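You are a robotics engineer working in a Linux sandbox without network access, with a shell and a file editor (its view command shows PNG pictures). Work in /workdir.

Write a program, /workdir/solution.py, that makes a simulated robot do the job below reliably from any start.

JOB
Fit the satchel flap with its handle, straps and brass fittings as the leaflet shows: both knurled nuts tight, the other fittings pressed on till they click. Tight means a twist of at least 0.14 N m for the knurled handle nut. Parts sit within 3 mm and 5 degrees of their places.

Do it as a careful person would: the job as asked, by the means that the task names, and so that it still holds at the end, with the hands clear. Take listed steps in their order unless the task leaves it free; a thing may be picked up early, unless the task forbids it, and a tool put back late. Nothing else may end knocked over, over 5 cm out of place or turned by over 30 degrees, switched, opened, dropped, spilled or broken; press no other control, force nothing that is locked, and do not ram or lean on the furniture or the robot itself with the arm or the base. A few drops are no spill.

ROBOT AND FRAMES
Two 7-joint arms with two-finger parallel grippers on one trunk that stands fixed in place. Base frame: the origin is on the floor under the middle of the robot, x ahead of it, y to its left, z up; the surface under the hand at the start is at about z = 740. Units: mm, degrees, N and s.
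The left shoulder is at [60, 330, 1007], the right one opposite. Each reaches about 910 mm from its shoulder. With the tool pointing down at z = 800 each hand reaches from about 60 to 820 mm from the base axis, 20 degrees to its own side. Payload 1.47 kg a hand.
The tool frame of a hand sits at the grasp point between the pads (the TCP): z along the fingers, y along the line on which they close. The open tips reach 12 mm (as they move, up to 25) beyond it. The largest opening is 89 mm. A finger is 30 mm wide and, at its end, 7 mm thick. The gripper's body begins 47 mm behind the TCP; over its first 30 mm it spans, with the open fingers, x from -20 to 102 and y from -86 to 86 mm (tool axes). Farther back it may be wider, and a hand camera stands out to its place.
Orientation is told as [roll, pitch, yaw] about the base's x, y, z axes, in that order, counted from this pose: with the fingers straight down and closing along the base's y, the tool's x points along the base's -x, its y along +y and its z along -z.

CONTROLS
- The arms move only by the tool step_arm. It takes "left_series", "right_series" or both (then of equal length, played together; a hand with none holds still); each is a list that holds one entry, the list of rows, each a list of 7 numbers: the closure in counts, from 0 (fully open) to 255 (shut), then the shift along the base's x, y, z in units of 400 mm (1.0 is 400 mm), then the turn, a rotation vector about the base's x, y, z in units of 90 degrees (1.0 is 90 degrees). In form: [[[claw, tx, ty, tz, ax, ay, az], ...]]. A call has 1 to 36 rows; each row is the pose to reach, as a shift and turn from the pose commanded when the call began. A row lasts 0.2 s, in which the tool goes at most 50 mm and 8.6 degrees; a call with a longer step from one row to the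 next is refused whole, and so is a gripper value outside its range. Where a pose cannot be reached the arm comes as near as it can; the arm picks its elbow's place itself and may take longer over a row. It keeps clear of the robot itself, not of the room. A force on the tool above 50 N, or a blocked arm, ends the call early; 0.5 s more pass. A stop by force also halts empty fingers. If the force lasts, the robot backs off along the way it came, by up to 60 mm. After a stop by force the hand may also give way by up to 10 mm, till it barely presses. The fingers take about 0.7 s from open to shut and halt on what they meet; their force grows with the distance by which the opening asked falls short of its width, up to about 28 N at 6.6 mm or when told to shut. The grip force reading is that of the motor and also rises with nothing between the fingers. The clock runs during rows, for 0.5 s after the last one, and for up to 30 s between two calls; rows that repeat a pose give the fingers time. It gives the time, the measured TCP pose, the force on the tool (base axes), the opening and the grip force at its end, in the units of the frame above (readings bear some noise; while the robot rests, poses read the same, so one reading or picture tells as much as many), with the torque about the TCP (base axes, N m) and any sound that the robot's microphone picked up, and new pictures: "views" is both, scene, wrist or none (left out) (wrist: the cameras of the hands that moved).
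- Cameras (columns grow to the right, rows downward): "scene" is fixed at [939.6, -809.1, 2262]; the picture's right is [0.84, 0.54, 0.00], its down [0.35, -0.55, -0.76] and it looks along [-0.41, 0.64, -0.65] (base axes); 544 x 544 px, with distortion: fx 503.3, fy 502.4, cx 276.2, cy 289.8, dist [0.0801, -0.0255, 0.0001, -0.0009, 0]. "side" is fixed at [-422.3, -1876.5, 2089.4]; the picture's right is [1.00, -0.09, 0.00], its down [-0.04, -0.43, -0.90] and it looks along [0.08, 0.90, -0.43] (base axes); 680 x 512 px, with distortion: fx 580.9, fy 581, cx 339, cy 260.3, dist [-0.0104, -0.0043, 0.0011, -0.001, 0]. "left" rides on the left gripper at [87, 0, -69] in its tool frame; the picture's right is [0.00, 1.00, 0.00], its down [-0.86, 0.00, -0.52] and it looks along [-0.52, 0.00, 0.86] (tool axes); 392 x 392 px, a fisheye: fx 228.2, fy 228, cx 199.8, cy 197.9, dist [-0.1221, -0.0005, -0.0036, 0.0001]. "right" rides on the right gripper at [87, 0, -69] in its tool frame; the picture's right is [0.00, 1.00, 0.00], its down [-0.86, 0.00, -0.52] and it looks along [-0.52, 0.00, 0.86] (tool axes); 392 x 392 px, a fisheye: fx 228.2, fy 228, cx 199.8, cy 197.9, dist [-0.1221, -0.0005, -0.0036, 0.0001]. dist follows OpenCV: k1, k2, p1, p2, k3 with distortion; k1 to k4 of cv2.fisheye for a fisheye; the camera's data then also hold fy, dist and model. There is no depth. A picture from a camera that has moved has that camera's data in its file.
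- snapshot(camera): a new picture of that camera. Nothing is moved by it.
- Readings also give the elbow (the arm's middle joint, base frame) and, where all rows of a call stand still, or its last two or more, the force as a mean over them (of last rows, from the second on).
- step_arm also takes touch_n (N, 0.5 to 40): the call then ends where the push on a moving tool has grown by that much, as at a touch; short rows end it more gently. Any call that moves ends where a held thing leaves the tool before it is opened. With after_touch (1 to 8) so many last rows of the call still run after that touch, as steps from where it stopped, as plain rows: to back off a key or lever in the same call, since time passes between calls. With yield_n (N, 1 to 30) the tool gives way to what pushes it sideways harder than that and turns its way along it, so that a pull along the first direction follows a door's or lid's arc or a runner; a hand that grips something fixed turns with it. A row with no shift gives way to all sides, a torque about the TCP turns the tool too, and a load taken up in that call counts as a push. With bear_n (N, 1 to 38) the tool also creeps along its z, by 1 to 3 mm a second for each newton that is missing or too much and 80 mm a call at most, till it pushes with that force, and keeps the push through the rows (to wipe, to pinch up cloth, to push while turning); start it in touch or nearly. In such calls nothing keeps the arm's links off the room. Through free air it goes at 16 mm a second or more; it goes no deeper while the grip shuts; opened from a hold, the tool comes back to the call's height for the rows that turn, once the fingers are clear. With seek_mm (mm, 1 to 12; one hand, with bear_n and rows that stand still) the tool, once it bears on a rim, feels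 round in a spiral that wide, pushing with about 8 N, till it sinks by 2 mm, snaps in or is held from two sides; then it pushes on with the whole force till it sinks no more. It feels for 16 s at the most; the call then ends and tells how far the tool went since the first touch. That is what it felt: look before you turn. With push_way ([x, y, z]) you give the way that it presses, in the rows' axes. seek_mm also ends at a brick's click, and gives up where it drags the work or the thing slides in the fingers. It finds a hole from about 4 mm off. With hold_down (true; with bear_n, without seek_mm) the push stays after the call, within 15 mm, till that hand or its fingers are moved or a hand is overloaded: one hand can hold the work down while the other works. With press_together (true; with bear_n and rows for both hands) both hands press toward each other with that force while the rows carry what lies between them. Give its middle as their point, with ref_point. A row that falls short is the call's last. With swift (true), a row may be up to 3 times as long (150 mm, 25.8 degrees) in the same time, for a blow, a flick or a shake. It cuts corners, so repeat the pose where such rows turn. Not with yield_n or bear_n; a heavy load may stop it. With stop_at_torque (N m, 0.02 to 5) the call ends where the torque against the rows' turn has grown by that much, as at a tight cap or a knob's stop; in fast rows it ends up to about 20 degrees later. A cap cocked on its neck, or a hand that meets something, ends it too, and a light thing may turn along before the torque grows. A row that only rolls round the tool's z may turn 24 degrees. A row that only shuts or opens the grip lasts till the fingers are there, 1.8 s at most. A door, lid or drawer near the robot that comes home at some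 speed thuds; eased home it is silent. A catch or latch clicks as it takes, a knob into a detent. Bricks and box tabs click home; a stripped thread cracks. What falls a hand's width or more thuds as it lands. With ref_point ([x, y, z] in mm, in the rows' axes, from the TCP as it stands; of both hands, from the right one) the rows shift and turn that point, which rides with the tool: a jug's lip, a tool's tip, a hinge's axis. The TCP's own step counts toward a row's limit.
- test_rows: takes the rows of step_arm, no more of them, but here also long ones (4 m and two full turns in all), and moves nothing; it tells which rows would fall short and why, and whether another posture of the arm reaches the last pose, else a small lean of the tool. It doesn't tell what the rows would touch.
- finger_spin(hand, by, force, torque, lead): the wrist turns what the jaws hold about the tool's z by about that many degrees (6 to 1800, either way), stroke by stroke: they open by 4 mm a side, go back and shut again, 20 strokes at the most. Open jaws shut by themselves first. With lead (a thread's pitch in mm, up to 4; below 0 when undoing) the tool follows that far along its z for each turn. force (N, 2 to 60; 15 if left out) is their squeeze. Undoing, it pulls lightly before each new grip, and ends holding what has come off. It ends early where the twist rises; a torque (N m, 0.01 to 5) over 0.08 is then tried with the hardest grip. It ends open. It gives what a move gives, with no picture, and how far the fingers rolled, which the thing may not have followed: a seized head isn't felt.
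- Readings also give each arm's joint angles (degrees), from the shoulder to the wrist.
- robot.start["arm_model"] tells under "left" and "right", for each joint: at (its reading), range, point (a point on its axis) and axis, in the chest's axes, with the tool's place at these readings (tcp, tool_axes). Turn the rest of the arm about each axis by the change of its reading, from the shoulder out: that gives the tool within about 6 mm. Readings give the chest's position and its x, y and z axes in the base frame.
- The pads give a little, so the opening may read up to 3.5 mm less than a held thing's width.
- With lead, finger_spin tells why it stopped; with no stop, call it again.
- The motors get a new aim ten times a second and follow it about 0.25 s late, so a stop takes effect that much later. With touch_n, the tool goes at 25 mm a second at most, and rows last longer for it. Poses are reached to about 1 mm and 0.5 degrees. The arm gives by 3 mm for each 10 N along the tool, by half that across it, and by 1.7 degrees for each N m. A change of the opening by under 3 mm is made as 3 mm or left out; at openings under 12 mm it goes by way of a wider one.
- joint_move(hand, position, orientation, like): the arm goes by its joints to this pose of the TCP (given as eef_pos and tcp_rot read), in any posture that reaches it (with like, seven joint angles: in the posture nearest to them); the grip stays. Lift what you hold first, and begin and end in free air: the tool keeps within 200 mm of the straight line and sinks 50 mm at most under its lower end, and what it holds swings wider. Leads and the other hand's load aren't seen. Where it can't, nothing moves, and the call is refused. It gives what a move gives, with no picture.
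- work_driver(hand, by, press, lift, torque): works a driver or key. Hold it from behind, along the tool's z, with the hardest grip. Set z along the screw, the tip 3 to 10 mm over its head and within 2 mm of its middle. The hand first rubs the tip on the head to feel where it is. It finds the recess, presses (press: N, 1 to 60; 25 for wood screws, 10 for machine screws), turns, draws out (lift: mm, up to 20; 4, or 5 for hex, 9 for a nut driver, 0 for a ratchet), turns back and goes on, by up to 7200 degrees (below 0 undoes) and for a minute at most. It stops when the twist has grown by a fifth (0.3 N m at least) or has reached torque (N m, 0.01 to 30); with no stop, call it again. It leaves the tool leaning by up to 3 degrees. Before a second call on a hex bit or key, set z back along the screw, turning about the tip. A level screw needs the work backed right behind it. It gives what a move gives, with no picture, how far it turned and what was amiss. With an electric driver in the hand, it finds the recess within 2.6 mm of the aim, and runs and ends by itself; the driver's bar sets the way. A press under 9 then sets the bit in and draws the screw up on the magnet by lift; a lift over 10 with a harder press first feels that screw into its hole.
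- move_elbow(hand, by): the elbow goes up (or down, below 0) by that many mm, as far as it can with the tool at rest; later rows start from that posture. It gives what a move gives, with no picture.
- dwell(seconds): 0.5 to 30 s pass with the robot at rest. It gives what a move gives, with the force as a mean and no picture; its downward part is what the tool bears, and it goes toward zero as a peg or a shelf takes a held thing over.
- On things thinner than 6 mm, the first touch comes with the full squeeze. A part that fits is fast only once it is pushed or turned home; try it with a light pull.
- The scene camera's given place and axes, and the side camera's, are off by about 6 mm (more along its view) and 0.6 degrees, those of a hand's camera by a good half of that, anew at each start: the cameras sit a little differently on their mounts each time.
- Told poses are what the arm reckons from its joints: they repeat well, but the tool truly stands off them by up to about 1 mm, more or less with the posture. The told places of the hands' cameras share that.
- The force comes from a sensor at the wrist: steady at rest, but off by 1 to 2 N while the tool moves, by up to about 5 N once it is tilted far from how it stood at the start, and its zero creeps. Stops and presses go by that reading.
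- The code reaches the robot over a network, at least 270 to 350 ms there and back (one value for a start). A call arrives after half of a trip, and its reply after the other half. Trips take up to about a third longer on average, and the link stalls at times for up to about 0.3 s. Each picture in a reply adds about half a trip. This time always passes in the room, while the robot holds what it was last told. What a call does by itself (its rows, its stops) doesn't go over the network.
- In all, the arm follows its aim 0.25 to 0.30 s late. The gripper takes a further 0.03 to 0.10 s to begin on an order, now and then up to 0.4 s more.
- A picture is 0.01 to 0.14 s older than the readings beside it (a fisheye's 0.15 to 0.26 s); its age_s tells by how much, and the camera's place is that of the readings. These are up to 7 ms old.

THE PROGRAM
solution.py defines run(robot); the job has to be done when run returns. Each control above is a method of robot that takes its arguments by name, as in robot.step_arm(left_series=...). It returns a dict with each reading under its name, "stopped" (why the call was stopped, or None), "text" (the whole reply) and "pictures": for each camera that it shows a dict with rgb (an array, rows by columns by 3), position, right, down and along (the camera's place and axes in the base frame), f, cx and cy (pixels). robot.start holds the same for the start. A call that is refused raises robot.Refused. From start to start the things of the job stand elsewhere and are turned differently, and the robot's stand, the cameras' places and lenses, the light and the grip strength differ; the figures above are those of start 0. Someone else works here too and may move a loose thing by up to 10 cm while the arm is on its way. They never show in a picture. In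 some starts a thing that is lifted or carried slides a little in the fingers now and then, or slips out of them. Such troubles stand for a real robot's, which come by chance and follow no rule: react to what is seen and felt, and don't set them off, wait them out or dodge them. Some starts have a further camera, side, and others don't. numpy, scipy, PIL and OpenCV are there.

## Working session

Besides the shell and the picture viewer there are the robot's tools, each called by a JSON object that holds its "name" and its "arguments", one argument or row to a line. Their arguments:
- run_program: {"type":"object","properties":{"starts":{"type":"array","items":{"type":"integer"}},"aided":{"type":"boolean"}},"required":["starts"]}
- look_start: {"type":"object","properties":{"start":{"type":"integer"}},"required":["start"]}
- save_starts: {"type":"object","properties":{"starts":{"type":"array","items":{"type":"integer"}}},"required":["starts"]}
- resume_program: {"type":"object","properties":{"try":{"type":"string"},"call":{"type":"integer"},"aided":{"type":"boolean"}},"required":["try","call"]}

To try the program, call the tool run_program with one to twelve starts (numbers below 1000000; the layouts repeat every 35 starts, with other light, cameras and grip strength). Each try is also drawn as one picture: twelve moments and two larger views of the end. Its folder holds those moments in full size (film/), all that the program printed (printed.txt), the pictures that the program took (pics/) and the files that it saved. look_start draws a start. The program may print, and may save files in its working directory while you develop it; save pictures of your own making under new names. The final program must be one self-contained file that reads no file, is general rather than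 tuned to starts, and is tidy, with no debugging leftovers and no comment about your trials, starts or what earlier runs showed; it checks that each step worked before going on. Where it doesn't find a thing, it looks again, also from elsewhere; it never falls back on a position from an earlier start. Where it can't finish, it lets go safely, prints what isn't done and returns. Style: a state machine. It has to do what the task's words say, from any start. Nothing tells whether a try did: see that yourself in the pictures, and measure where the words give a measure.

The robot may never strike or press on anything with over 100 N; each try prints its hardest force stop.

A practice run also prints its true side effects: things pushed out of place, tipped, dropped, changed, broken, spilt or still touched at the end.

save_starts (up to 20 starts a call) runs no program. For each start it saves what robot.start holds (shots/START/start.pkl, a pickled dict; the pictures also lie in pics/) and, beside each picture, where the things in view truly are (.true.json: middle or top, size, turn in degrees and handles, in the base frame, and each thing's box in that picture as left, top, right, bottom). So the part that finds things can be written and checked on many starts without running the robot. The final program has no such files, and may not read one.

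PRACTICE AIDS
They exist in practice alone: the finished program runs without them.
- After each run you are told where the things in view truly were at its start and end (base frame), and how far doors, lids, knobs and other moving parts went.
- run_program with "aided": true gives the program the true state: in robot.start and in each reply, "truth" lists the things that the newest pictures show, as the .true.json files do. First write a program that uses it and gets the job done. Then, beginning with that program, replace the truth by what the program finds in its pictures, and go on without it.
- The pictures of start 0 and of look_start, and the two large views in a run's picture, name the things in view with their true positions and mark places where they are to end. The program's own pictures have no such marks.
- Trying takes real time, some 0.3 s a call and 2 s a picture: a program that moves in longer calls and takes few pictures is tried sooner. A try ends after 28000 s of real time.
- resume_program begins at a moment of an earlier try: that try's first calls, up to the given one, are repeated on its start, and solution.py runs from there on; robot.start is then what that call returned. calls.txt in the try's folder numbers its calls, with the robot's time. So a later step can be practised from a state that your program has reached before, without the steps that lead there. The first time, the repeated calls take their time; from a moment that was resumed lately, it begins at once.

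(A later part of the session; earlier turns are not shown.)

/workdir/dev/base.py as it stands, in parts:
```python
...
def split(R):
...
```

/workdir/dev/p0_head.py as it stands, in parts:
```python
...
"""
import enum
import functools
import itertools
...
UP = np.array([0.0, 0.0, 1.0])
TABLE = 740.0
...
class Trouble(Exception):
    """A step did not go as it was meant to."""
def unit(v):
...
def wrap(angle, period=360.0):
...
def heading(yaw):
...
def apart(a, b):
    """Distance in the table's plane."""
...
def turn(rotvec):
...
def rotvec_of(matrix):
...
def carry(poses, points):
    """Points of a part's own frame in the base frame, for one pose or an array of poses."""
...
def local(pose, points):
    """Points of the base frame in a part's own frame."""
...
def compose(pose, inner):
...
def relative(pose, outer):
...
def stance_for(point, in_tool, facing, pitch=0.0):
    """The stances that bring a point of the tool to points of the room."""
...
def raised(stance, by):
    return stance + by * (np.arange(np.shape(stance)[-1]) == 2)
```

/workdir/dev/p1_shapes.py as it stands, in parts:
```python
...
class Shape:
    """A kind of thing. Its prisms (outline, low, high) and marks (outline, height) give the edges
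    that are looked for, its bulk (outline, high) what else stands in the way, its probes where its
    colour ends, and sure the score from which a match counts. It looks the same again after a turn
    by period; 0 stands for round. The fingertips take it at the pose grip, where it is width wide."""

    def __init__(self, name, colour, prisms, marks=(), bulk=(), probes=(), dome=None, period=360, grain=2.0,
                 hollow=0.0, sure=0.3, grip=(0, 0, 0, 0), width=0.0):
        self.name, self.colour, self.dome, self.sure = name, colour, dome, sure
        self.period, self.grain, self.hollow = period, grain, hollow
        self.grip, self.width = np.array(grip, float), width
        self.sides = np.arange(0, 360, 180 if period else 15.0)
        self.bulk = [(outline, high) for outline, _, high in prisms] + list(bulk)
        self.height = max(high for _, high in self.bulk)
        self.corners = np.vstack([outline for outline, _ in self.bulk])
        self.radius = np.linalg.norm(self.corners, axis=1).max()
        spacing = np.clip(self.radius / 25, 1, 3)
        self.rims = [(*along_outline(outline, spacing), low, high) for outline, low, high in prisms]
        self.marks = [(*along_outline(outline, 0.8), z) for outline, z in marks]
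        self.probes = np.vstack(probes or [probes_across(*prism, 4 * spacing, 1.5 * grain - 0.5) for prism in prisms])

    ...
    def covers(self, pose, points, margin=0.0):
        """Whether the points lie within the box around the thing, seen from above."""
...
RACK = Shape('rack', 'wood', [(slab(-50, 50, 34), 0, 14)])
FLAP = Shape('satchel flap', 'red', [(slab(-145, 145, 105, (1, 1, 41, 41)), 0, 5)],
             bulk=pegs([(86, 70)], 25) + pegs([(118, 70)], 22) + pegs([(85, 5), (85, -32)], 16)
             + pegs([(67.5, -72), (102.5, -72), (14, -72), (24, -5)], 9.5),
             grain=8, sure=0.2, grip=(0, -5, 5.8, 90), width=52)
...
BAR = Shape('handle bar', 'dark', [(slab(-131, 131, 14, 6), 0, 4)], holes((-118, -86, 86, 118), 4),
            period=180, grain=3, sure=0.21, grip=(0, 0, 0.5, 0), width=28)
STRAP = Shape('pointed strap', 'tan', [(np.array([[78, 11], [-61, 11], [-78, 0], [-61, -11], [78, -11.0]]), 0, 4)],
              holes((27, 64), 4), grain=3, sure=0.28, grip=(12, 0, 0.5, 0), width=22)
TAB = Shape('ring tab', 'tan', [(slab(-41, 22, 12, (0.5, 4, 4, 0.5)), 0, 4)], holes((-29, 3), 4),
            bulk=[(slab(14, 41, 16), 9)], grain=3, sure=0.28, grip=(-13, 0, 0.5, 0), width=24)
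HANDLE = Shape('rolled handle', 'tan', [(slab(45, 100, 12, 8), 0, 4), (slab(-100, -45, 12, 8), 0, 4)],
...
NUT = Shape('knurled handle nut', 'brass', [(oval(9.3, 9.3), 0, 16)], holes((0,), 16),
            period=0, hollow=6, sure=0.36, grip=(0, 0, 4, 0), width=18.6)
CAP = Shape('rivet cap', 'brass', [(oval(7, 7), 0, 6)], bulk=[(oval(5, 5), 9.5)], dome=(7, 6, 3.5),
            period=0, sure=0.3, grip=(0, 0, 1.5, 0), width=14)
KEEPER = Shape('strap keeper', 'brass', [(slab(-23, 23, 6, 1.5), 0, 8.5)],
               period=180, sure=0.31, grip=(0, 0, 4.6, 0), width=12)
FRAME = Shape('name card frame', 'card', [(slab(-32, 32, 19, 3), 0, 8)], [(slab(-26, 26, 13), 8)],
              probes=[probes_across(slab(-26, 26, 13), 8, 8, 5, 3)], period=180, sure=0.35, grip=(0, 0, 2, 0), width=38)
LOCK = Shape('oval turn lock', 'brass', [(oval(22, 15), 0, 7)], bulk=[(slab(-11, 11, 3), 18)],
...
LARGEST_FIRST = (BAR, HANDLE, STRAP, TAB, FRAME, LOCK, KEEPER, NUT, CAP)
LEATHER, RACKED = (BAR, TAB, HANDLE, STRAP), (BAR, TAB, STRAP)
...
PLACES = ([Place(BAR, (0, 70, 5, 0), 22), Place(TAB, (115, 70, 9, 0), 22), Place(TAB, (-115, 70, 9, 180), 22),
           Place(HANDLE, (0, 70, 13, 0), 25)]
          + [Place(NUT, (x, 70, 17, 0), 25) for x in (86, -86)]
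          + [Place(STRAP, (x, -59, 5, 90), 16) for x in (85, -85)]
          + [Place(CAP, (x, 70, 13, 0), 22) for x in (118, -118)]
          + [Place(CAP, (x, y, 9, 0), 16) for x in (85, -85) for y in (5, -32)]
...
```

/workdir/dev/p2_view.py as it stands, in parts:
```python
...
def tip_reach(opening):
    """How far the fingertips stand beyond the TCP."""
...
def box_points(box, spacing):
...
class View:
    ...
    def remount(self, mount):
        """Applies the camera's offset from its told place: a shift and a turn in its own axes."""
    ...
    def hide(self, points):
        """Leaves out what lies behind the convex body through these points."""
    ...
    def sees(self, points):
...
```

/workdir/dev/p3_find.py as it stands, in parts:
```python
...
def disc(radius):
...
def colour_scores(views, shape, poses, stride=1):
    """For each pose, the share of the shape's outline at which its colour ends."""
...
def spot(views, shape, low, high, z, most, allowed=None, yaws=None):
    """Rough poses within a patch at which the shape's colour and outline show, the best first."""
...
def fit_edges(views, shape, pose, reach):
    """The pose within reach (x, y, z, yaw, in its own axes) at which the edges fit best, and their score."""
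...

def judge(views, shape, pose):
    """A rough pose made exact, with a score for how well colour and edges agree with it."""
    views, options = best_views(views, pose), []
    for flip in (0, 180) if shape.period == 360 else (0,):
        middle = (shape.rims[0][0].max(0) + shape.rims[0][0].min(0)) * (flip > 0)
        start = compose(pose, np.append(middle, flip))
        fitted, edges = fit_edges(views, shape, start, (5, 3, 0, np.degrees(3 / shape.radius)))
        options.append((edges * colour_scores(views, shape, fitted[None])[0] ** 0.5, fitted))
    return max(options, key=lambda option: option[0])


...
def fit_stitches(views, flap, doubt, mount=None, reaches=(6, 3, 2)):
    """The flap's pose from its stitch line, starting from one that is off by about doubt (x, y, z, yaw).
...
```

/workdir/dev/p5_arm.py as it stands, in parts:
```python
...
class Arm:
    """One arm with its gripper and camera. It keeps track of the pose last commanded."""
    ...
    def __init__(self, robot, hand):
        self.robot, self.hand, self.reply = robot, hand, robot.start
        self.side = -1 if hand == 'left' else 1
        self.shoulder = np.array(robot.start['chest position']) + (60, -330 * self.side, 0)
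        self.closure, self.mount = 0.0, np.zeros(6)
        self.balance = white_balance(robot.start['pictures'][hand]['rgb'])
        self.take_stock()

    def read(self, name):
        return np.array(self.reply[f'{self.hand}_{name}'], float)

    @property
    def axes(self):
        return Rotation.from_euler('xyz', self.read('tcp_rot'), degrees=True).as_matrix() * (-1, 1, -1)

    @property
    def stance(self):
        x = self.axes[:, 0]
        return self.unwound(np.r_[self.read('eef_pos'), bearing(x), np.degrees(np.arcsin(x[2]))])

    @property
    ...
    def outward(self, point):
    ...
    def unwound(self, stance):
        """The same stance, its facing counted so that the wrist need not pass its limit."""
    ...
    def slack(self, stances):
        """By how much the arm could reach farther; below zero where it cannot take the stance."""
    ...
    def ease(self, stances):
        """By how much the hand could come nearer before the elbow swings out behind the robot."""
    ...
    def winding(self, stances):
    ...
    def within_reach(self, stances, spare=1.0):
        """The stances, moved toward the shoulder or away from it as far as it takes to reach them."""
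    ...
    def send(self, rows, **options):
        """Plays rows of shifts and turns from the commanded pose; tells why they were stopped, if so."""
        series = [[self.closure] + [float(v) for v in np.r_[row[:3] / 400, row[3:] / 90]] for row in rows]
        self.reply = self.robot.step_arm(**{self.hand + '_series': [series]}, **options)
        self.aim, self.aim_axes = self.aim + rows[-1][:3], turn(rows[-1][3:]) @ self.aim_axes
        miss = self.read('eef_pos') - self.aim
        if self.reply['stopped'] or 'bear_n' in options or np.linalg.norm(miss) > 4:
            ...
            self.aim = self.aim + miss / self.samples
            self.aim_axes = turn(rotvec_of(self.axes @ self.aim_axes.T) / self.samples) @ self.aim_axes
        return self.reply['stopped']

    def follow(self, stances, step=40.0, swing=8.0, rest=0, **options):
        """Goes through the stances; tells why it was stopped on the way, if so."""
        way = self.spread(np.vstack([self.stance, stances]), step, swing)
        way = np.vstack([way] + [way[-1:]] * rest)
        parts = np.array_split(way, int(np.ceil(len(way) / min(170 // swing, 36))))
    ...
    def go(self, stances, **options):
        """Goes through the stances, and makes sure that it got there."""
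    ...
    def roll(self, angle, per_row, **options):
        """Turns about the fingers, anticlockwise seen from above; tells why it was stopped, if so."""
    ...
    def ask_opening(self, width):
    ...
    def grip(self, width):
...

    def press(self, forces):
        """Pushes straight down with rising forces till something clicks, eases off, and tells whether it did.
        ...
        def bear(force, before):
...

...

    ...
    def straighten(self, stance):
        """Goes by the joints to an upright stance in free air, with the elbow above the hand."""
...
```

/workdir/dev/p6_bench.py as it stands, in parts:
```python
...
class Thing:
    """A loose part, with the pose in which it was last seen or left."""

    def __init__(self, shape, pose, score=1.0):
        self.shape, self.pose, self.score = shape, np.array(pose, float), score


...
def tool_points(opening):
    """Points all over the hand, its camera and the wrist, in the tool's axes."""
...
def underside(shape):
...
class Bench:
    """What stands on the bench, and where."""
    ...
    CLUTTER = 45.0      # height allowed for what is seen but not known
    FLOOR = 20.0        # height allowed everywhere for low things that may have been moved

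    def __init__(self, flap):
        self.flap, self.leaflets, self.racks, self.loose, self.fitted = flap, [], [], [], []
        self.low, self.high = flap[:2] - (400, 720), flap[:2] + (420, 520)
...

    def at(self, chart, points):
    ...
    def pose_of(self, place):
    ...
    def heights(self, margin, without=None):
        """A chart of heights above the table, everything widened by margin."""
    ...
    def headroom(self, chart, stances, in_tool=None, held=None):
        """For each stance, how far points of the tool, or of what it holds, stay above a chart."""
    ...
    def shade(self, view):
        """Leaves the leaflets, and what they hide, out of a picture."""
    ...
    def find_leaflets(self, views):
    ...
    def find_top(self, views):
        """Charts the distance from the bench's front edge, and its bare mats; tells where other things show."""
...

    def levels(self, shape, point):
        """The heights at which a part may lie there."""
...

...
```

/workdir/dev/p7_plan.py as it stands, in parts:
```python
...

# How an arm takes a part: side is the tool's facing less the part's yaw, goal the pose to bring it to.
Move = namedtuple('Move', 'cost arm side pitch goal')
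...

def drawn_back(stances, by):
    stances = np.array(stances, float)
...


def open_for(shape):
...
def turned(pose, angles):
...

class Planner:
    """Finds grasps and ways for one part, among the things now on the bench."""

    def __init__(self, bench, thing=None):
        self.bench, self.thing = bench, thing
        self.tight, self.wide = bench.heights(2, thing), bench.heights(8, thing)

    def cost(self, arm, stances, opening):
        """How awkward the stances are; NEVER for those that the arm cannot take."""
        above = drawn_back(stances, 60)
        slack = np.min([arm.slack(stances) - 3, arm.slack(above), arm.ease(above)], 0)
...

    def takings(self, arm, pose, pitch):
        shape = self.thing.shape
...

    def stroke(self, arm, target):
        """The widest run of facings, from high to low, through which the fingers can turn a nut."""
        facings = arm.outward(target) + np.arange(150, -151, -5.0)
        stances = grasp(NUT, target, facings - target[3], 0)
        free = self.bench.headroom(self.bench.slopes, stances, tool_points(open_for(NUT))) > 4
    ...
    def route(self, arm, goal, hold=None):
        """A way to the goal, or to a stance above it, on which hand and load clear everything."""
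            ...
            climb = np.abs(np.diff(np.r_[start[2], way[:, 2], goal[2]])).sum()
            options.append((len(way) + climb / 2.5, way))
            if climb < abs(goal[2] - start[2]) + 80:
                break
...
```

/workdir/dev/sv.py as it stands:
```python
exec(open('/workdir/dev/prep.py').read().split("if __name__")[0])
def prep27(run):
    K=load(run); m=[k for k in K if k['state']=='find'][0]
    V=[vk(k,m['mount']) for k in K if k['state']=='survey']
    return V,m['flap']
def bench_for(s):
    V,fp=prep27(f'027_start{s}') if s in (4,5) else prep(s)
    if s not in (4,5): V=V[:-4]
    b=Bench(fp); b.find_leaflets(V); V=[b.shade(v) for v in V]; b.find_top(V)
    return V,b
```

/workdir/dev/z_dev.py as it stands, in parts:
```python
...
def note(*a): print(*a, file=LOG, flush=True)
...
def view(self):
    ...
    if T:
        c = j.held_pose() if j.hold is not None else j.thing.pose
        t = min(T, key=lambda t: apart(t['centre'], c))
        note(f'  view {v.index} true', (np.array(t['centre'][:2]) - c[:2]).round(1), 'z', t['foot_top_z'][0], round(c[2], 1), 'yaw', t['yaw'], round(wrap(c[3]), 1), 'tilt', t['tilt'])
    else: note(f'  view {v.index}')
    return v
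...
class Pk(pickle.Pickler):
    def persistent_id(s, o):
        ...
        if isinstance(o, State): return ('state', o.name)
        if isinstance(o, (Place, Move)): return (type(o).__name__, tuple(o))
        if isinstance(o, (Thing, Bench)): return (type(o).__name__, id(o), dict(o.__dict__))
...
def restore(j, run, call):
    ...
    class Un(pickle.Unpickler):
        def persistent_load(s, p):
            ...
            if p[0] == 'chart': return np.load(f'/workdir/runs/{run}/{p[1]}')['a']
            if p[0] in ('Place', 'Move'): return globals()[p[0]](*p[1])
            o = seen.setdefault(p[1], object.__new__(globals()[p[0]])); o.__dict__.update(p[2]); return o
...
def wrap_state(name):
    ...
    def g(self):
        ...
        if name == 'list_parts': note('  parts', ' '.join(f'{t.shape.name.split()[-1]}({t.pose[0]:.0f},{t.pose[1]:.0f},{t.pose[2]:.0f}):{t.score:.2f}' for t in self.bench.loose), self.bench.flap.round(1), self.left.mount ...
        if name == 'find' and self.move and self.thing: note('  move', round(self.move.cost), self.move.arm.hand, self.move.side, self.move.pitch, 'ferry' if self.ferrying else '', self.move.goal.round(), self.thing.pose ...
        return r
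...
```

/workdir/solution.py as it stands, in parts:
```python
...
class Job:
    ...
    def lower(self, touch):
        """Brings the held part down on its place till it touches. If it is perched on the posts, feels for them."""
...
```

```bash
cd /workdir; cp -r dev /workdir/dev_bak1 2>/dev/null; python3 - <<'E'
import re
def sub(path, a, b, n=1):
    s=open(path).read(); assert s.count(a)>=1, (path,a); open(path,'w').write(s.replace(a,b) if n==0 else s.replace(a,b,n))
p='dev/p0_head.py'
sub(p,"import enum\n","import copy\nimport enum\n")
sub(p,"    return stance + by * (np.arange(np.shape(stance)[-1]) == 2)","    return stance + np.asarray(by)[..., None] * (np.arange(np.shape(stance)[-1]) == 2)")
p='dev/p1_shapes.py'
sub(p,'''by period; 0 stands for round. The fingertips take it at the pose grip, where it is width wide."""''',
'''by period; 0 stands for round. The fingertips take it at the pose grip, where it is width wide,
    or if need be up to span farther along."""''')
sub(p,"grip=(0, 0, 0, 0), width=0.0):","grip=(0, 0, 0, 0), width=0.0, span=10.0):")
sub(p,"self.grip, self.width = np.array(grip, float), width","self.grip, self.width, self.span = np.array(grip, float), width, span")
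sub(p,"grip=(0, 0, 0.5, 0), width=28)","grip=(0, 0, 0.5, 0), width=28, span=90)")
sub(p,"grip=(12, 0, 0.5, 0), width=22)","grip=(12, 0, 0.5, 0), width=22, span=54)")
sub(p,"grip=(-13, 0, 0.5, 0), width=24)","grip=(-13, 0, 0.5, 0), width=24, span=21)")
sub(p,"grip=(0, 0, 4.6, 0), width=12)","grip=(0, 0, 4.6, 0), width=12, span=24)")
sub(p,"period=180, sure=0.35, grip=(0, 0, 2, 0), width=38)","\n              period=180, sure=0.35, grip=(0, 0, 2, 0), width=38, span=30)")
sub(p,"5, 3)], \n","5, 3)],\n")
p='dev/p3_find.py'
sub(p,'''def judge(views, shape, pose):''','''def spill(view, shape, pose):
    """The share of a band around a brass part that is brass too, as it is around a piece of something larger."""
    points, tangents, _, high = shape.rims[0]
    band = carry(pose, points + 7 * np.cross(tangents, UP) + high / 2 * UP)
    seen = view.sees(band)
    return (shape.colour == 'brass') * view.at(view.colours['brass'], band)[seen, 0].sum() / max(seen.sum(), 1)


def judge(views, shape, pose):''')
sub(p,'''        options.append((edges * colour_scores(views, shape, fitted[None])[0] ** 0.5, fitted))''',
'''        colour = colour_scores(views, shape, fitted[None])[0] ** 0.5 * (1 - 1.3 * spill(views[0], shape, fitted))
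        options.append((edges * colour, fitted))''')
p='dev/p5_arm.py'
sub(p,"self.closure, self.mount = 0.0, np.zeros(6)","self.closure, self.mount, self.clicks = 0.0, np.zeros(6), 0")
sub(p,'''            self.aim_axes = turn(rotvec_of(self.axes @ self.aim_axes.T) / self.samples) @ self.aim_axes
        return self.reply['stopped']
''','''            self.aim_axes = turn(rotvec_of(self.axes @ self.aim_axes.T) / self.samples) @ self.aim_axes
        self.clicks += any(line.startswith('heard') and ('snap' in line or 'click' in line)
                           for line in self.reply['text'].splitlines())
        if 'left the tool' in (self.reply['stopped'] or ''):
            raise Trouble('the part slipped out of the fingers')
        return self.reply['stopped']
''')
s=open(p).read()
a=s.index("    def press(self, forces):"); b=s.index("    @property\n    def leaning")
s=s[:a]+'''    def bear(self, force, before):
        """Goes from pushing down with one force to another. The arm gives outward under a load,
        so it draws inward by as much."""
        inward = -self.SPRING * (force - before) * heading(self.outward(self.stance))
        self.send(np.tile(np.r_[inward, 0, 0, 0], (5, 1)), bear_n=force, push_way=[0, 0, -1])
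        note('  bear', force, self.stance.round(1), self.read('ft_force'), self.clicks)

    def feel_for_hole(self):
        self.send(np.zeros((6, 6)), bear_n=8, seek_mm=4, push_way=[0, 0, -1])

'''+s[b:]
open(p,'w').write(s)

p='dev/p6_bench.py'
sub(p,'''    """A loose part, with the pose in which it was last seen or left."""

    def __init__(self, shape, pose, score=1.0):
        self.shape, self.pose, self.score = shape, np.array(pose, float), score
''','''    """A loose part, with the pose in which it was last seen or left. A stray one may not lie flat."""

    def __init__(self, shape, pose, score=1.0):
        self.shape, self.pose, self.score, self.stray = shape, np.array(pose, float), score, False
''')
sub(p,"self.flap, self.leaflets, self.racks, self.loose, self.fitted = flap, [], [], [], []","self.flap, self.leaflets, self.racks = flap, [], []\n        self.loose, self.fitted, self.suspects = [], [], []")
s=open(p).read()
a=s.index("    def levels(self, shape, point):")
s=s[:a]+'''    def unfitted(self, view, colour):
        """A picture without the fitted parts of a colour, which could be taken for loose ones."""
        view = copy.copy(view)
        view.clear = view.clear.copy()
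        for place in self.fitted:
            for outline, high in place.shape.bulk if place.shape.colour == colour else ():
                wider = np.pad(outline + 2.5 * unit(outline - outline.mean(0)), ((0, 0), (0, 1)))
                view.hide(carry(self.pose_of(place), np.vstack([wider, wider + high * UP])))
        return view

    def may_lie(self, shape, points):
        """Whether a part may lie at these points of the table's, the flap's or the racks' height."""
        rise = points[..., 2] - TABLE
        level = np.where(rise == self.ON_FLAP, FLAP.covers(self.flap, points, 5),
                         ~FLAP.covers(self.flap, points, -5) & ((rise == 0) | (shape in RACKED)))
        return level & (self.at(self.inside, points) > 0.25 * shape.radius - 9)

    def search(self, views, shape, low, high, most):
        """Things of this shape that show within a patch of the bench."""
        views = [self.unfitted(view, shape.colour) for view in views]
        found = [judge(views, shape, pose) for rise in (0, self.ON_FLAP, RACK.height)[:2 + (shape in RACKED)]
                 for pose in spot(views, shape, low, high, TABLE + rise, most, functools.partial(self.may_lie, shape))]
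        return [Thing(shape, pose, score) for score, pose in found if score > shape.sure]

    def credit(self, views, match):
        """How far a match is to be believed."""
        shape, pose = match.shape, match.pose
        seen = np.any([view.sees(carry(pose, shape.probes[:, 0])) for view in views], 0).mean()
        racked = not self.racks or any(RACK.covers(rack, pose) for rack in self.racks)
        return (match.score * seen ** 0.5 + (pose[2] > TABLE + 10) * (0.04 if racked else -0.04)
                - 0.2 * any(apart(pose, suspect) < 25 for suspect in self.suspects))

    def clashes(self, match, without=None):
        return any(thing.shape.covers(thing.pose, match.pose, 3) for thing in self.loose if thing is not without)

    def recognise(self, view, thing):
        """Takes a part's pose from a picture, where it was or within a hand's breadth; tells whether it showed."""
        shape, before = thing.shape, thing.pose
        score, pose = judge([self.unfitted(view, shape.colour)], shape, before)
        found = [Thing(shape, pose, score)] * int(score > shape.sure)
        if score < shape.sure + 0.12 or thing.stray:
            found += self.search([view], shape, before - 140, before + 140, 10)
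        found = [match for match in found if not self.clashes(match, thing)]
        if found:
            thing.pose = max(found, key=functools.partial(self.credit, [view])).pose
            thing.pose[3] = before[3] + (wrap(thing.pose[3] - before[3], shape.period) if shape.period else 0)
            thing.stray |= thing.pose[2] == TABLE + self.ON_FLAP
        return bool(found)

    def find_parts(self, views, places):
        """Lists the parts for these places afresh, and charts what else lies about."""
        strange, self.loose = self.find_top(views), []
        for shape in LARGEST_FIRST:
            wanted = sum(place.shape is shape for place in places)
            found = self.search(views, shape, self.low + 60, self.high - 60, 3 + 5 * wanted) if wanted else []
            for match in sorted(found, key=functools.partial(self.credit, views), reverse=True):
                if wanted and not self.clashes(match):
                    match.stray = match.pose[2] == TABLE + self.ON_FLAP
                    self.loose.append(match)
                    wanted -= 1
        self.racks = self.racks or [np.r_[thing.pose[:2], TABLE, thing.pose[3]] for thing in self.loose
                                    if thing.pose[2] > TABLE + 10]
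        self.clutter = np.zeros_like(self.clutter)
        strange &= (self.heights(16) == 0) & (self.slopes < 0)
        self.clutter = np.float32(cv2.morphologyEx(np.uint8(strange), cv2.MORPH_OPEN, disc(2)))
'''
s=s.replace("""    FLOOR = 20.0        # height allowed everywhere for low things that may have been moved
""","""    FLOOR = 20.0        # height allowed everywhere for low things that may have been moved
    ON_FLAP = 7.0       # height at which parts that have strayed onto the flap are looked for
""")
open(p,'w').write(s)

p='dev/p7_plan.py'
s=open(p).read()
a=s.index("# How an arm takes a part"); b=s.index("def drawn_back")
s=s[:a]+'''# How the fingers take a part: side is the tool's facing less the part's yaw, shift how far off its grip.
Grasp = namedtuple('Grasp', 'side pitch shift', defaults=(0.0, 0.0))
# What an arm does with a part: it brings it to the pose goal, on its place or, as a ferry, on a bare mat.
Move = namedtuple('Move', 'cost arm grasp goal ferry')
NEVER = 1e6


def holding(shape, poses, grasp):
    """The stances in which the fingers hold a part; pitched fingers hold it near their lower corner."""
    poses = np.asarray(poses, float)
    facing = poses[..., 3] + shape.grip[3] + grasp.side
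    behind = np.interp(grasp.pitch, (0, 10, 20, 45, 55), (15, 7, 3.5, 0, -1)) - grasp.shift
    corner = carry(poses, shape.grip[:3]) - behind * heading(facing)
    return stance_for(corner, (-15, 0, tip_reach(shape.width)), facing, grasp.pitch)


'''+s[b:]
a=s.index("class Planner:"); b=s.index("    def cost(self")
s=s[:a]+'''class Planner:
    """Finds grasps and ways for one part, among the things now on the bench. After setbacks it varies its choice."""

    def __init__(self, bench, thing=None, setbacks=0):
        self.bench, self.thing, self.setbacks = bench, thing, setbacks
        self.bare, self.tight, self.wide = (bench.heights(margin, thing) for margin in (0, 2, 8))
        self.perched = bool(thing and thing.stray
                            and bench.at(self.tight, carry(thing.pose, underside(thing.shape))).any())

'''+s[b:]
a=s.index("    def takings(self"); b=s.index("    def stroke(self")
s=s[:a]+'''    def taking(self, grasp):
        """The stances for taking the part where it lies. Around a stray one the fingers go as deep as they can."""
        shape, pose = self.thing.shape, self.thing.pose
        if not self.thing.stray:
            return holding(shape, pose, grasp)
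        stances = np.atleast_2d(holding(shape, np.r_[pose[:2], TABLE, pose[3]], grasp))
        room = np.min([self.bench.headroom(self.bare, stances, tool_points(opening))
                       for opening in (round(shape.width) + 3, open_for(shape))], 0)
        return raised(stances, np.clip(0.5 - room, 0, None)).reshape(np.shape(grasp.side) + (5,))

    def takings(self, arm, pitch, shift=0.0):
        """The grasps from all sides of the part, each with its cost."""
        shape = self.thing.shape
        stances = self.taking(Grasp(shape.sides, pitch, shift))
        costs = self.cost(arm, stances, open_for(shape)) + 5 * abs(shift) / shape.span
        costs += 8 * self.setbacks * np.random.default_rng(self.setbacks + round(abs(shift))).random(len(costs))
        if self.thing.stray:
            level = holding(shape, np.r_[self.thing.pose[:2], TABLE, self.thing.pose[3]], Grasp(shape.sides, pitch, shift))
            under = carry(self.thing.pose, shape.grip[:3]) + shift * (shape.span > 10) * heading(stances[:, 3])
            costs += 10 * np.clip(stances[:, 2] - level[:, 2] - self.bench.at(self.bare, under), 0, None)
        return [(cost, Grasp(side, pitch, shift)) for cost, side in zip(costs, shape.sides)]

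    def direct(self, arm, target):
        """The best way to take the part straight to its place, or None."""
        shape, moves = self.thing.shape, []
        goals = turned(target, np.arange(0, 360, shape.period or 15))
        for pitch in (0, 5, 10) if shape in LEATHER else (0, 15, 20) if shape is CAP else (0,):
            for taking, grasp in sorted(self.takings(arm, pitch))[:2]:
                costs = self.cost(arm, holding(shape, goals, grasp), open_for(shape) - 4)
                moves.append(Move(taking + costs.min() + pitch, arm, grasp, goals[costs.argmin()], False))
        best = min(moves, key=lambda move: move.cost)
        return best if best.cost < NEVER else None

    def ferry(self, arms, target):
        """The best way to bring the part to where the first arm can take it to its place, or None."""
        ways = [(pitch, 0.0) for pitch in (0, 10, 20, 28, 35, 42, 49, 55)]
        if self.thing.stray:
            ways += [(0, share * self.thing.shape.span) for share in (-1, -0.6, -0.3, 0.3, 0.6, 1)]
        takings = [(cost + 1.5 * grasp.pitch + 12 * rank, rank, grasp) for rank, arm in enumerate(arms)
                   for way in ways for cost, grasp in self.takings(arm, *way)]
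        for cost, rank, grasp in sorted(takings)[:8]:
            goal = self.free_spot(arms[rank], grasp, arms[0], target) if cost < NEVER else None
            if goal is not None:
                return Move(cost, arms[rank], grasp, goal, True)
        return None

    def free_spot(self, arm, grasp, fitter, target):
        """A pose on a bare mat in which arm can leave the part, for fitter to take it to its place; or None."""
        bench, shape = self.bench, self.thing.shape
        taken = np.float32(cv2.dilate(np.uint8(~bench.mat | (self.wide > 0)), disc(2)))
        spots = bench.points[::7, ::7][taken[::7, ::7] == 0]
        footprint = np.vstack([underside(shape), carry(shape.grip, box_points(
            ((-18, 18), (-shape.width / 2 - 16, shape.width / 2 + 16), (0, 0)), 6))]) * (1, 1, 0)
        options = []
        for yaw in np.arange(0, 360, 20.0):
            poses = np.column_stack([spots, np.full(len(spots), yaw)])
            stances = holding(shape, poses, grasp)
            able = (arm.slack(stances) > 15) & (arm.winding(stances) < 150) & (arm.ease(drawn_back(stances, 60)) > 5)
            able &= fitter.slack(holding(shape, poses, Grasp(0))) > 25
            able[able] = bench.at(taken, carry(poses[able], footprint)).max(1) == 0
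            costs = apart(poses, self.thing.pose) + 0.6 * arm.winding(stances)
            options += [(costs[k], poses[k], stances[k]) for k in np.flatnonzero(able)]
        later = copy.copy(self)
        for _, pose, stance in sorted(options, key=lambda option: option[0])[8 * self.setbacks:][:400:4]:
            later.thing = Thing(shape, pose)
            if self.cost(arm, stance[None], open_for(shape))[0] < 30 and later.direct(fitter, target):
                return pose
        return None

'''+s[b:]
s=s.replace("stances = grasp(NUT, target, facings - target[3], 0)","stances = holding(NUT, target, Grasp(facings - target[3]))")
s=s.replace('''            options.append((len(way) + climb / 2.5, way))
''','''            overboard = hold is not None and self.bench.at(self.bench.inside, way).min() < 30
            options.append((len(way) + climb / 2.5 + detour * overboard, way))
''')
open(p,'w').write(s)
E
cat > dev/p8_job.py <<'E'


# ---------------------------------------------------------------- the job

class State(enum.Enum):
    PREPARE = enum.auto()
    SURVEY = enum.auto()
    CALIBRATE = enum.auto()
    LIST_PARTS = enum.auto()
    DRAW_FLAP = enum.auto()
    CHOOSE = enum.auto()
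    SEARCH = enum.auto()
    APPROACH = enum.auto()
    PICK = enum.auto()
    SET_DOWN = enum.auto()
    ALIGN = enum.auto()
    SEAT = enum.auto()
    SCREW = enum.auto()
    SNAP = enum.auto()
    VERIFY = enum.auto()
    RECOVER = enum.auto()
    FINISH = enum.auto()
    END = enum.auto()


class Job:
    """The state machine: each state is a method that returns the next state."""
    HUB = np.array([540.0, 200.0, 1030.0, -15.0, 0.0])
    PARKED = np.array([330.0, -640.0, 1060.0, -49.0, 0.0])
    ASIDE = np.array([520.0, 400.0, 1030.0, 9.0, 0.0])
    PATIENCE = 11       # setbacks allowed for one step
    NUT_REACH = 704.0   # greatest distance from the shoulder at which a nut can be turned
    NUT_TORQUE = 0.2    # N m; well above the 0.14 that is asked

    def __init__(self, robot):
        self.robot = robot
        self.left, self.right = Arm(robot, 'left'), Arm(robot, 'right')
        self.arm, self.bench, self.views = self.left, None, []
        self.todo, self.setbacks = list(PLACES), 0
        self.thing, self.move, self.stroke = None, None, None
        self.hold = None        # the held part's pose, counted from the tool
        self.seated = False     # whether the part has gone onto its posts
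        self.fast = False       # whether it has clicked or got tight

    def run(self):
        state = State.PREPARE
        while state is not State.END:
            try:
                state = getattr(self, state.name.lower())()
            except (Trouble, self.robot.Refused) as trouble:
                print(f'{state.name.lower()}: {trouble}')
                self.setbacks += 1
                state = State.END if state is State.FINISH else State.RECOVER
        for place in self.todo:
            print(f'not done: {place.shape.name}')

    # ---- steps that several states share

    @property
    def place(self):
        return self.todo[0]

    @property
    def target(self):
        return self.bench.pose_of(self.place)

    def planner(self):
        return Planner(self.bench, self.thing, self.setbacks)

    def travel(self, goal, **options):
        self.arm.go(self.planner().route(self.arm, goal, self.hold) if self.bench else goal, **options)

    def look(self, stance):
        self.travel(stance, rest=2, views='wrist')
        return self.bench.shade(self.arm.view()) if self.bench else self.arm.view()

    def overhead(self, point, z=1040.0):
        """A stance from which the camera looks down on a point. It keeps the wrist well ahead of the shoulder,
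        the more so at the robot's flank, so that the elbow stays tucked in."""
        arm, point = self.arm, np.r_[point[:2], TABLE]
        way, distance = arm.outward(point), apart(point, arm.shoulder)
        wrist = max(np.interp(-arm.side * way, (-30, 0, 20), (430, 510, 550)), distance - 157)
        pitch = np.interp(distance - wrist, (-138, 157), (0, 30))
        radius = wrist + 247 * np.sin(np.radians(pitch))
        return arm.within_reach(np.r_[(arm.shoulder + radius * heading(way))[:2], z, way, pitch], 5)

    def use(self, arm):
        """Puts the other arm out of the way, and mends the posture of this one."""
        if arm is not self.arm:
            self.travel(self.ASIDE if self.arm is self.left else self.PARKED)
            self.arm = arm
        if arm is self.left and arm.leaning:
            self.travel(self.HUB)
            arm.straighten(self.HUB)

    def find_flap(self):
        """The flap's rough pose, from pictures taken clear of the tallest things."""
        if self.bench:
            self.travel(self.overhead(self.bench.flap))
        for point in ((560, 270), (680, 300), (480, 100), (640, 500)):
            self.left.go(self.overhead(point), rest=2, views='wrist')
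            views = [self.left.view()]
            found = [judge(views, FLAP, pose) for pose in spot(views, FLAP, (200, -200), (1000, 700), TABLE, 3)]
            score, flap = max(found, key=lambda match: match[0], default=(0, None))
            if score > FLAP.sure:
                return flap
        raise Trouble('the flap is not to be seen')

    def watch_flap(self, stance):
        """Takes the flap's exact pose from a close picture, and returns the picture."""
        view = self.look(stance)
        flap, _, agreeing = fit_stitches([view], self.bench.flap, (4, 4, 0.4, 1))
        note('  flap', flap.round(1), agreeing)
        if agreeing < 40:
            self.bench.flap = self.find_flap()
            raise Trouble('the flap was not where it had been')
        self.bench.flap = np.r_[flap[:2], TABLE, flap[3]]
        return view

    def close_on(self, shape, stance, leeway=2.5):
        """Feels down to a stance and shuts the fingers on a part."""
        arm = self.arm
        if arm.follow([raised(stance, 24), stance], step=5, touch_n=4):
            if arm.stance[2] > stance[2] + leeway:
                raise Trouble(f'the fingers met something above the {shape.name}')
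            arm.go(raised(arm.stance, 1.2))
        arm.grip(0)
        note('  grip', arm.opening, (arm.stance - arm.unwound(stance)).round(1))
        if abs(arm.opening - shape.width) > min(leeway, 4):
            raise Trouble(f'the fingers did not close on the {shape.name}')

    def stance_holding(self, pose):
        """The stance that brings the held part to a pose."""
        facing = pose[3] - self.hold[3]
        return np.r_[pose[:3] - carry((0, 0, 0, facing), self.hold[:3]), facing, self.move.grasp.pitch]

    def held_pose(self):
        return compose(self.arm.stance[:4], self.hold)

    def release(self, gap=8):
        self.thing.pose, self.hold = self.held_pose(), None
        self.arm.grip(self.thing.shape.width + gap)

    # ---- getting to know the bench

    def prepare(self):
        self.right.straighten(self.PARKED)
        self.left.straighten(self.HUB)
        return State.SURVEY

    def survey(self):
        self.use(self.left)
        self.thing = None
        self.left.ask_opening(89)
        flap = self.find_flap()
        self.bench = self.bench or Bench(flap)
        self.bench.flap, self.views = flap, [self.left.view()]
        elsewhere = 45 * heading(130 * self.setbacks)[:2] * (self.setbacks > 0)
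        for offset in ((30, 300), (-130, 170), (50, 30), (50, -230), (50, -460), (-170, -460), (-170, -220)):
            self.left.go(self.overhead(flap[:2] + offset + elsewhere), rest=2, views='wrist')
            self.views.append(self.left.view())
        self.bench.find_leaflets(self.views)
        if not self.bench.leaflets:
            raise Trouble('the leaflet is not to be seen')
        return State.CALIBRATE

    def calibrate(self):
        """Finds how the camera sits on its mount, from the flap's stitches. The left one sees them from
        four sides and so gives the flap's pose too; the right one goes by that pose."""
        arm, flap = self.arm, self.bench.flap
        way = arm.outward(flap)
        if arm is self.left:
            stances = [np.r_[flap[:2] - 25 * heading(way)[:2], z, way + swing, pitch]
                       for swing, z, pitch in ((0, 900, 25), (-110, 835, 0), (0, 835, 0), (110, 835, 0))]
        else:
            stances = [np.r_[flap[:2] - 25 * heading(way)[:2], 880, way, 45]]
        views = [self.look(arm.within_reach(stance, 5)) for stance in stances]
        doubt = (8, 8, 0.5, 2) if arm is self.left else (0.3, 0.3, 0.2, 0.1)
        flap, mount, agreeing = fit_stitches(views, flap, doubt, arm.mount, (10, 6, 3, 2))
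        note('  mount', mount.round(2), flap.round(1), agreeing)
        if agreeing < 50 * len(views):
            raise Trouble("the flap's stitches do not show")
        self.bench.flap, arm.mount = np.r_[flap[:2], TABLE, flap[3]], mount
        return State.LIST_PARTS if arm is self.left else State.APPROACH

    def list_parts(self):
        for view in self.views:
            view.remount(self.left.mount)
        self.bench.find_leaflets(self.views)
        self.bench.find_parts([self.bench.shade(view) for view in self.views], self.todo)
        return State.CHOOSE

    def beyond_reach(self):
        """By how much the flap lies too far off for the nuts that are still to be turned."""
        return max([apart(self.bench.pose_of(place), self.left.shoulder) - self.NUT_REACH
                    for place in self.todo if place.shape is NUT], default=0)

    def draw_flap(self):
        """Draws the flap nearer by the two pins in its middle."""
        arm, bench = self.left, self.bench
        self.use(arm)
        grasp = min(map(Grasp, FLAP.sides), key=lambda grasp: arm.winding(holding(FLAP, bench.flap, grasp)))
        arm.ask_opening(open_for(FLAP))
        self.watch_flap(drawn_back(holding(FLAP, bench.flap, grasp), 60))
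        self.close_on(FLAP, holding(FLAP, bench.flap, grasp))
        bench.flap = bench.flap - (1.1 * self.beyond_reach() + 4, 0, 0, 0)
        arm.go(np.r_[holding(FLAP, bench.flap, grasp)[:2], arm.stance[2:]], step=5)
        arm.grip(open_for(FLAP))
        self.watch_flap(drawn_back(arm.stance, 60))
        return State.CHOOSE

    # ---- fetching a part

    def choose(self):
        self.thing, self.seated, self.fast = None, False, False
        if not self.todo:
            return State.FINISH
        if self.beyond_reach() > 2:
            return State.DRAW_FLAP
        things = [thing for thing in self.bench.loose if thing.shape is self.place.shape]
        if not things:
            raise Trouble(f'no {self.place.shape.name} is to be seen')
        self.thing = min(things, key=lambda thing: (not thing.stray, apart(thing.pose, self.left.shoulder)))
        return State.APPROACH

    def search(self):
        """Looks from higher up, and from either side, for a part that is not where it was."""
        self.use(self.left)
        self.left.ask_opening(89)
        for offset in ((0, 0), (-40, -110), (40, 110)):
            if self.bench.recognise(self.look(self.overhead(self.thing.pose[:2] + offset, 930)), self.thing):
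                return State.APPROACH
        return State.SURVEY

    def approach(self):
        """Plans how to take the part, and looks at it from just above that grasp."""
        thing, arms = self.thing, (self.left, self.right)
        for _ in range(4):
            planner, before = self.planner(), thing.pose
            direct = planner.direct(self.left, self.target)
            self.move = direct if direct and not planner.perched else planner.ferry(arms, self.target) or direct
            if not self.move:
                raise Trouble(f'the {thing.shape.name} is out of reach')
            self.use(self.move.arm)
            if not self.arm.mount.any():
                return State.CALIBRATE
            self.arm.ask_opening(open_for(thing.shape))
            if not self.bench.recognise(self.look(drawn_back(planner.taking(self.move.grasp), 60)), thing):
                raise Trouble(f'the {thing.shape.name} is not where it was')
            if np.abs(thing.pose - before).max() < (4 if planner.perched else 9):
                return State.PICK
        raise Trouble(f'the {thing.shape.name} does not stay where it is seen')

    def pick(self):
        thing, grasp = self.thing, self.move.grasp
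        self.close_on(thing.shape, self.planner().taking(grasp), 25 if thing.stray and self.move.ferry else 2.5)
        pose = np.r_[thing.pose[:2], TABLE if thing.stray else thing.pose[2], thing.pose[3]]
        self.hold = relative(self.arm.stance, pose) * (1, 0, 1, 0) - (0, 0, 0, grasp.side)
        return State.SET_DOWN if self.move.ferry else State.ALIGN

    def set_down(self):
        arm, thing = self.arm, self.thing
        stance = self.stance_holding(self.move.goal)
        self.travel(stance)
        arm.follow([raised(stance, 4), raised(stance, -30 if thing.stray else -2)], step=3, touch_n=3.5)
        note('  down', (arm.stance - arm.unwound(stance)).round(1), arm.read('ft_force'))
        if arm.stance[2] > stance[2] + 4:
            self.bench.mat[apart(self.bench.points, self.move.goal) < 30] = False
            raise Trouble(f'something lies where the {thing.shape.name} was to be left')
        self.release(12)
        thing.pose[2], thing.stray = TABLE, False
        arm.go(arm.within_reach(drawn_back(raised(arm.stance, 15), 15)), step=10)
        return State.APPROACH

    # ---- fitting a part

    def goal(self):
        """The part's place, turned as the plan has it."""
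        target, period = self.target, self.thing.shape.period
        return np.r_[target[:3], target[3] + np.round((self.move.goal[3] - target[3]) / period) * period
                     if period else self.move.goal[3]]

    def gap(self):
        """How far the held part is above its place."""
        return self.held_pose()[2] - self.target[2]

    def align(self):
        """Carries the part over its place, and sees where the flap is and how the part sits in the fingers."""
        arm, shape = self.arm, self.thing.shape
        if shape is NUT:
            self.stroke = self.planner().stroke(arm, self.target)
            self.move.goal[3] = self.stroke[0] + self.hold[3]
        view = self.watch_flap(self.stance_holding(self.goal()))
        seen, score = fit_edges([view], shape, self.held_pose(), (5, 1, 0, 1))
        slide = relative(arm.stance, seen) - self.hold
        note('held', shape.name, np.r_[slide[:3], wrap(slide[3])].round(2), round(score, 2))
        if abs(slide[0]) > 4.5 or score < 0.3:
            raise Trouble(f'the {shape.name} has slid in the fingers')
        self.hold = self.hold + np.r_[slide[:3], wrap(slide[3])]
        return State.SEAT

    def seat(self):
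        """Lowers the part onto its posts; where it perches on their tips, feels for them."""
        arm, shape, stance = self.arm, self.thing.shape, self.stance_holding(self.goal())
        tips = self.place.posts - self.place.pose[2]
        perched = tips - (4 if shape in LEATHER else 0.5 if shape is NUT else 2)
        clicks = arm.clicks
        arm.go(np.r_[stance[:2], arm.stance[2], stance[3:]])
        arm.follow([raised(stance, tips + 4), raised(stance, -1.5)], step=2.5, touch_n=5 if shape in LEATHER else 3)
        note('lower', (arm.stance - arm.unwound(stance)).round(1), arm.read('ft_force'))
        if self.gap() > perched:
            arm.feel_for_hole()
            note('seek', (arm.stance - arm.unwound(stance)).round(1), arm.read('ft_force'))
        self.fast = arm.clicks > clicks
        self.seated = self.fast or self.gap() < perched
        if not self.seated:
            raise Trouble(f'the {shape.name} does not go on its posts')
        if shape in LEATHER:
            self.release()
        return State.VERIFY if shape in LEATHER else State.SCREW if shape is NUT else State.SNAP

    def screw(self):
        """Runs the nut down, stroke by stroke, and tightens it slowly once it binds."""
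        arm, (high, low), pose = self.arm, self.stroke, self.held_pose()
        binds = arm.follow([self.stance_holding(turn) for turn in turned(pose, np.linspace(0, low - high, 24))],
                           stop_at_torque=0.08)
        lowest = np.r_[pose[:2], holding(NUT, self.target, Grasp(0))[2], high, 0]
        turns, self.hold = 0.0, np.r_[0, 0, self.hold[2:]]
        while not self.fast:
            turns += max(high - arm.stance[3], 30) / 360
            note('stroke', round(turns, 2), arm.read('ft_force'), arm.read('wrist_torque'), arm.stance.round(1), bool(binds))
            if turns > 11:
                raise Trouble('the nut does not get tight')
            arm.grip(NUT.width + 8)
            arm.roll(high - arm.stance[3], 23)
            arm.go(raised(lowest, max(7 - 1.1 * turns, 0)))
            arm.grip(0)
            if abs(arm.opening - NUT.width) > 2.5:
                raise Trouble('the nut has come off its post')
            if binds:
                self.fast = 'torque' in (arm.roll(max(low - high, -105), 3, stop_at_torque=self.NUT_TORQUE) or '')
                note('tight', self.fast, arm.read('wrist_torque'), round(high - arm.stance[3]))
            else:
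                binds = arm.roll(low - high, 20, stop_at_torque=0.08)
        self.release()
        return State.VERIFY

    def snap(self):
        """Presses with rising force till the part clicks, and eases off before letting go."""
        arm, load, clicks = self.arm, 0, self.arm.clicks
        for force in (14, 22, 30) if self.setbacks else (7, 14, 21):
            if not self.fast:
                arm.bear(force, load)
                load, self.fast = force, arm.clicks > clicks
        arm.bear(1, load)
        note('press', self.fast, round(self.gap(), 1))
        self.release()
        self.fast |= arm.clicks > clicks
        if not self.fast:
            raise Trouble(f'the {self.thing.shape.name} did not click')
        return State.VERIFY

    def verify(self):
        """Looks whether the part sits at its place. One that does but is not yet fast is taken hold of again."""
        arm, thing, shape = self.arm, self.thing, self.thing.shape
        arm.go(raised(arm.stance, 25), step=8)
        arm.ask_opening(open_for(shape) + 10)
        view = self.watch_flap(drawn_back(holding(shape, self.goal(), self.move.grasp), 60))
        seen, score = fit_edges([view], shape, self.goal(), (5, 5, 0, 5))
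        note('verify', shape.name, relative(self.goal(), seen).round(1), round(score, 2))
        if not self.fast and (score < 0.3 or np.abs(relative(self.goal(), seen)).max() > 2.8):
            self.seated = False
            raise Trouble(f'the {shape.name} does not sit at its place')
        if not self.fast and shape not in LEATHER:
            arm.ask_opening(shape.width + 8)
            self.close_on(shape, raised(holding(shape, self.goal(), self.move.grasp), 1.5), 4)
            self.hold = relative(arm.stance, self.goal()) * (0, 0, 1, 1) + self.offset()
            return State.SCREW if shape is NUT else State.SNAP
        self.bench.loose.remove(thing)
        self.bench.fitted.append(self.todo.pop(0))
        self.setbacks = 0
        return State.CHOOSE

    # ---- setbacks, and the end

    def recover(self):
        """Gets the hand clear, and decides how to go on."""
        arm, thing = self.arm, self.thing
        if self.setbacks > self.PATIENCE + 2 * (self.hold is not None):
            return State.FINISH
        if self.hold is None:
            arm.grip(min(arm.opening + 8, 89))
        elif self.seated:
            self.release()
        else:
            arm.grip(0)
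            if abs(arm.opening - thing.shape.width) > 4:
                self.release()
        arm.follow(arm.within_reach(raised(arm.stance, 25)), step=8)
        if thing is None:
            return State.SURVEY
        if self.seated:
            return State.VERIFY
        thing.stray = True
        if self.hold is not None:
            goal = self.planner().free_spot(arm, self.move.grasp, self.left, self.target)
            if goal is None:
                raise Trouble(f'there is no room for the {thing.shape.name}')
            self.move = self.move._replace(goal=goal, ferry=True)
            return State.SET_DOWN
        if self.setbacks % 4:
            return State.SEARCH
        self.bench.suspects.append(thing.pose)
        return State.SURVEY

    def finish(self):
        """Lets go of what is still held, low over what lies under it, and takes the hand away."""
        if self.hold is not None:
            self.arm.follow(raised(self.arm.stance, TABLE - self.held_pose()[2]), step=4, touch_n=3.5)
            self.release()
        if self.arm.opening < 60:
            self.arm.grip(self.arm.opening + 8)
        self.travel(self.HUB if self.arm is self.left else self.PARKED)
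        return State.END


def run(robot):
    Job(robot).run()
E
python3 - <<'E'
def sub(path, a, b):
    s=open(path).read(); assert a in s, (path,a); open(path,'w').write(s.replace(a,b))
p='/workdir/dev/p8_job.py'
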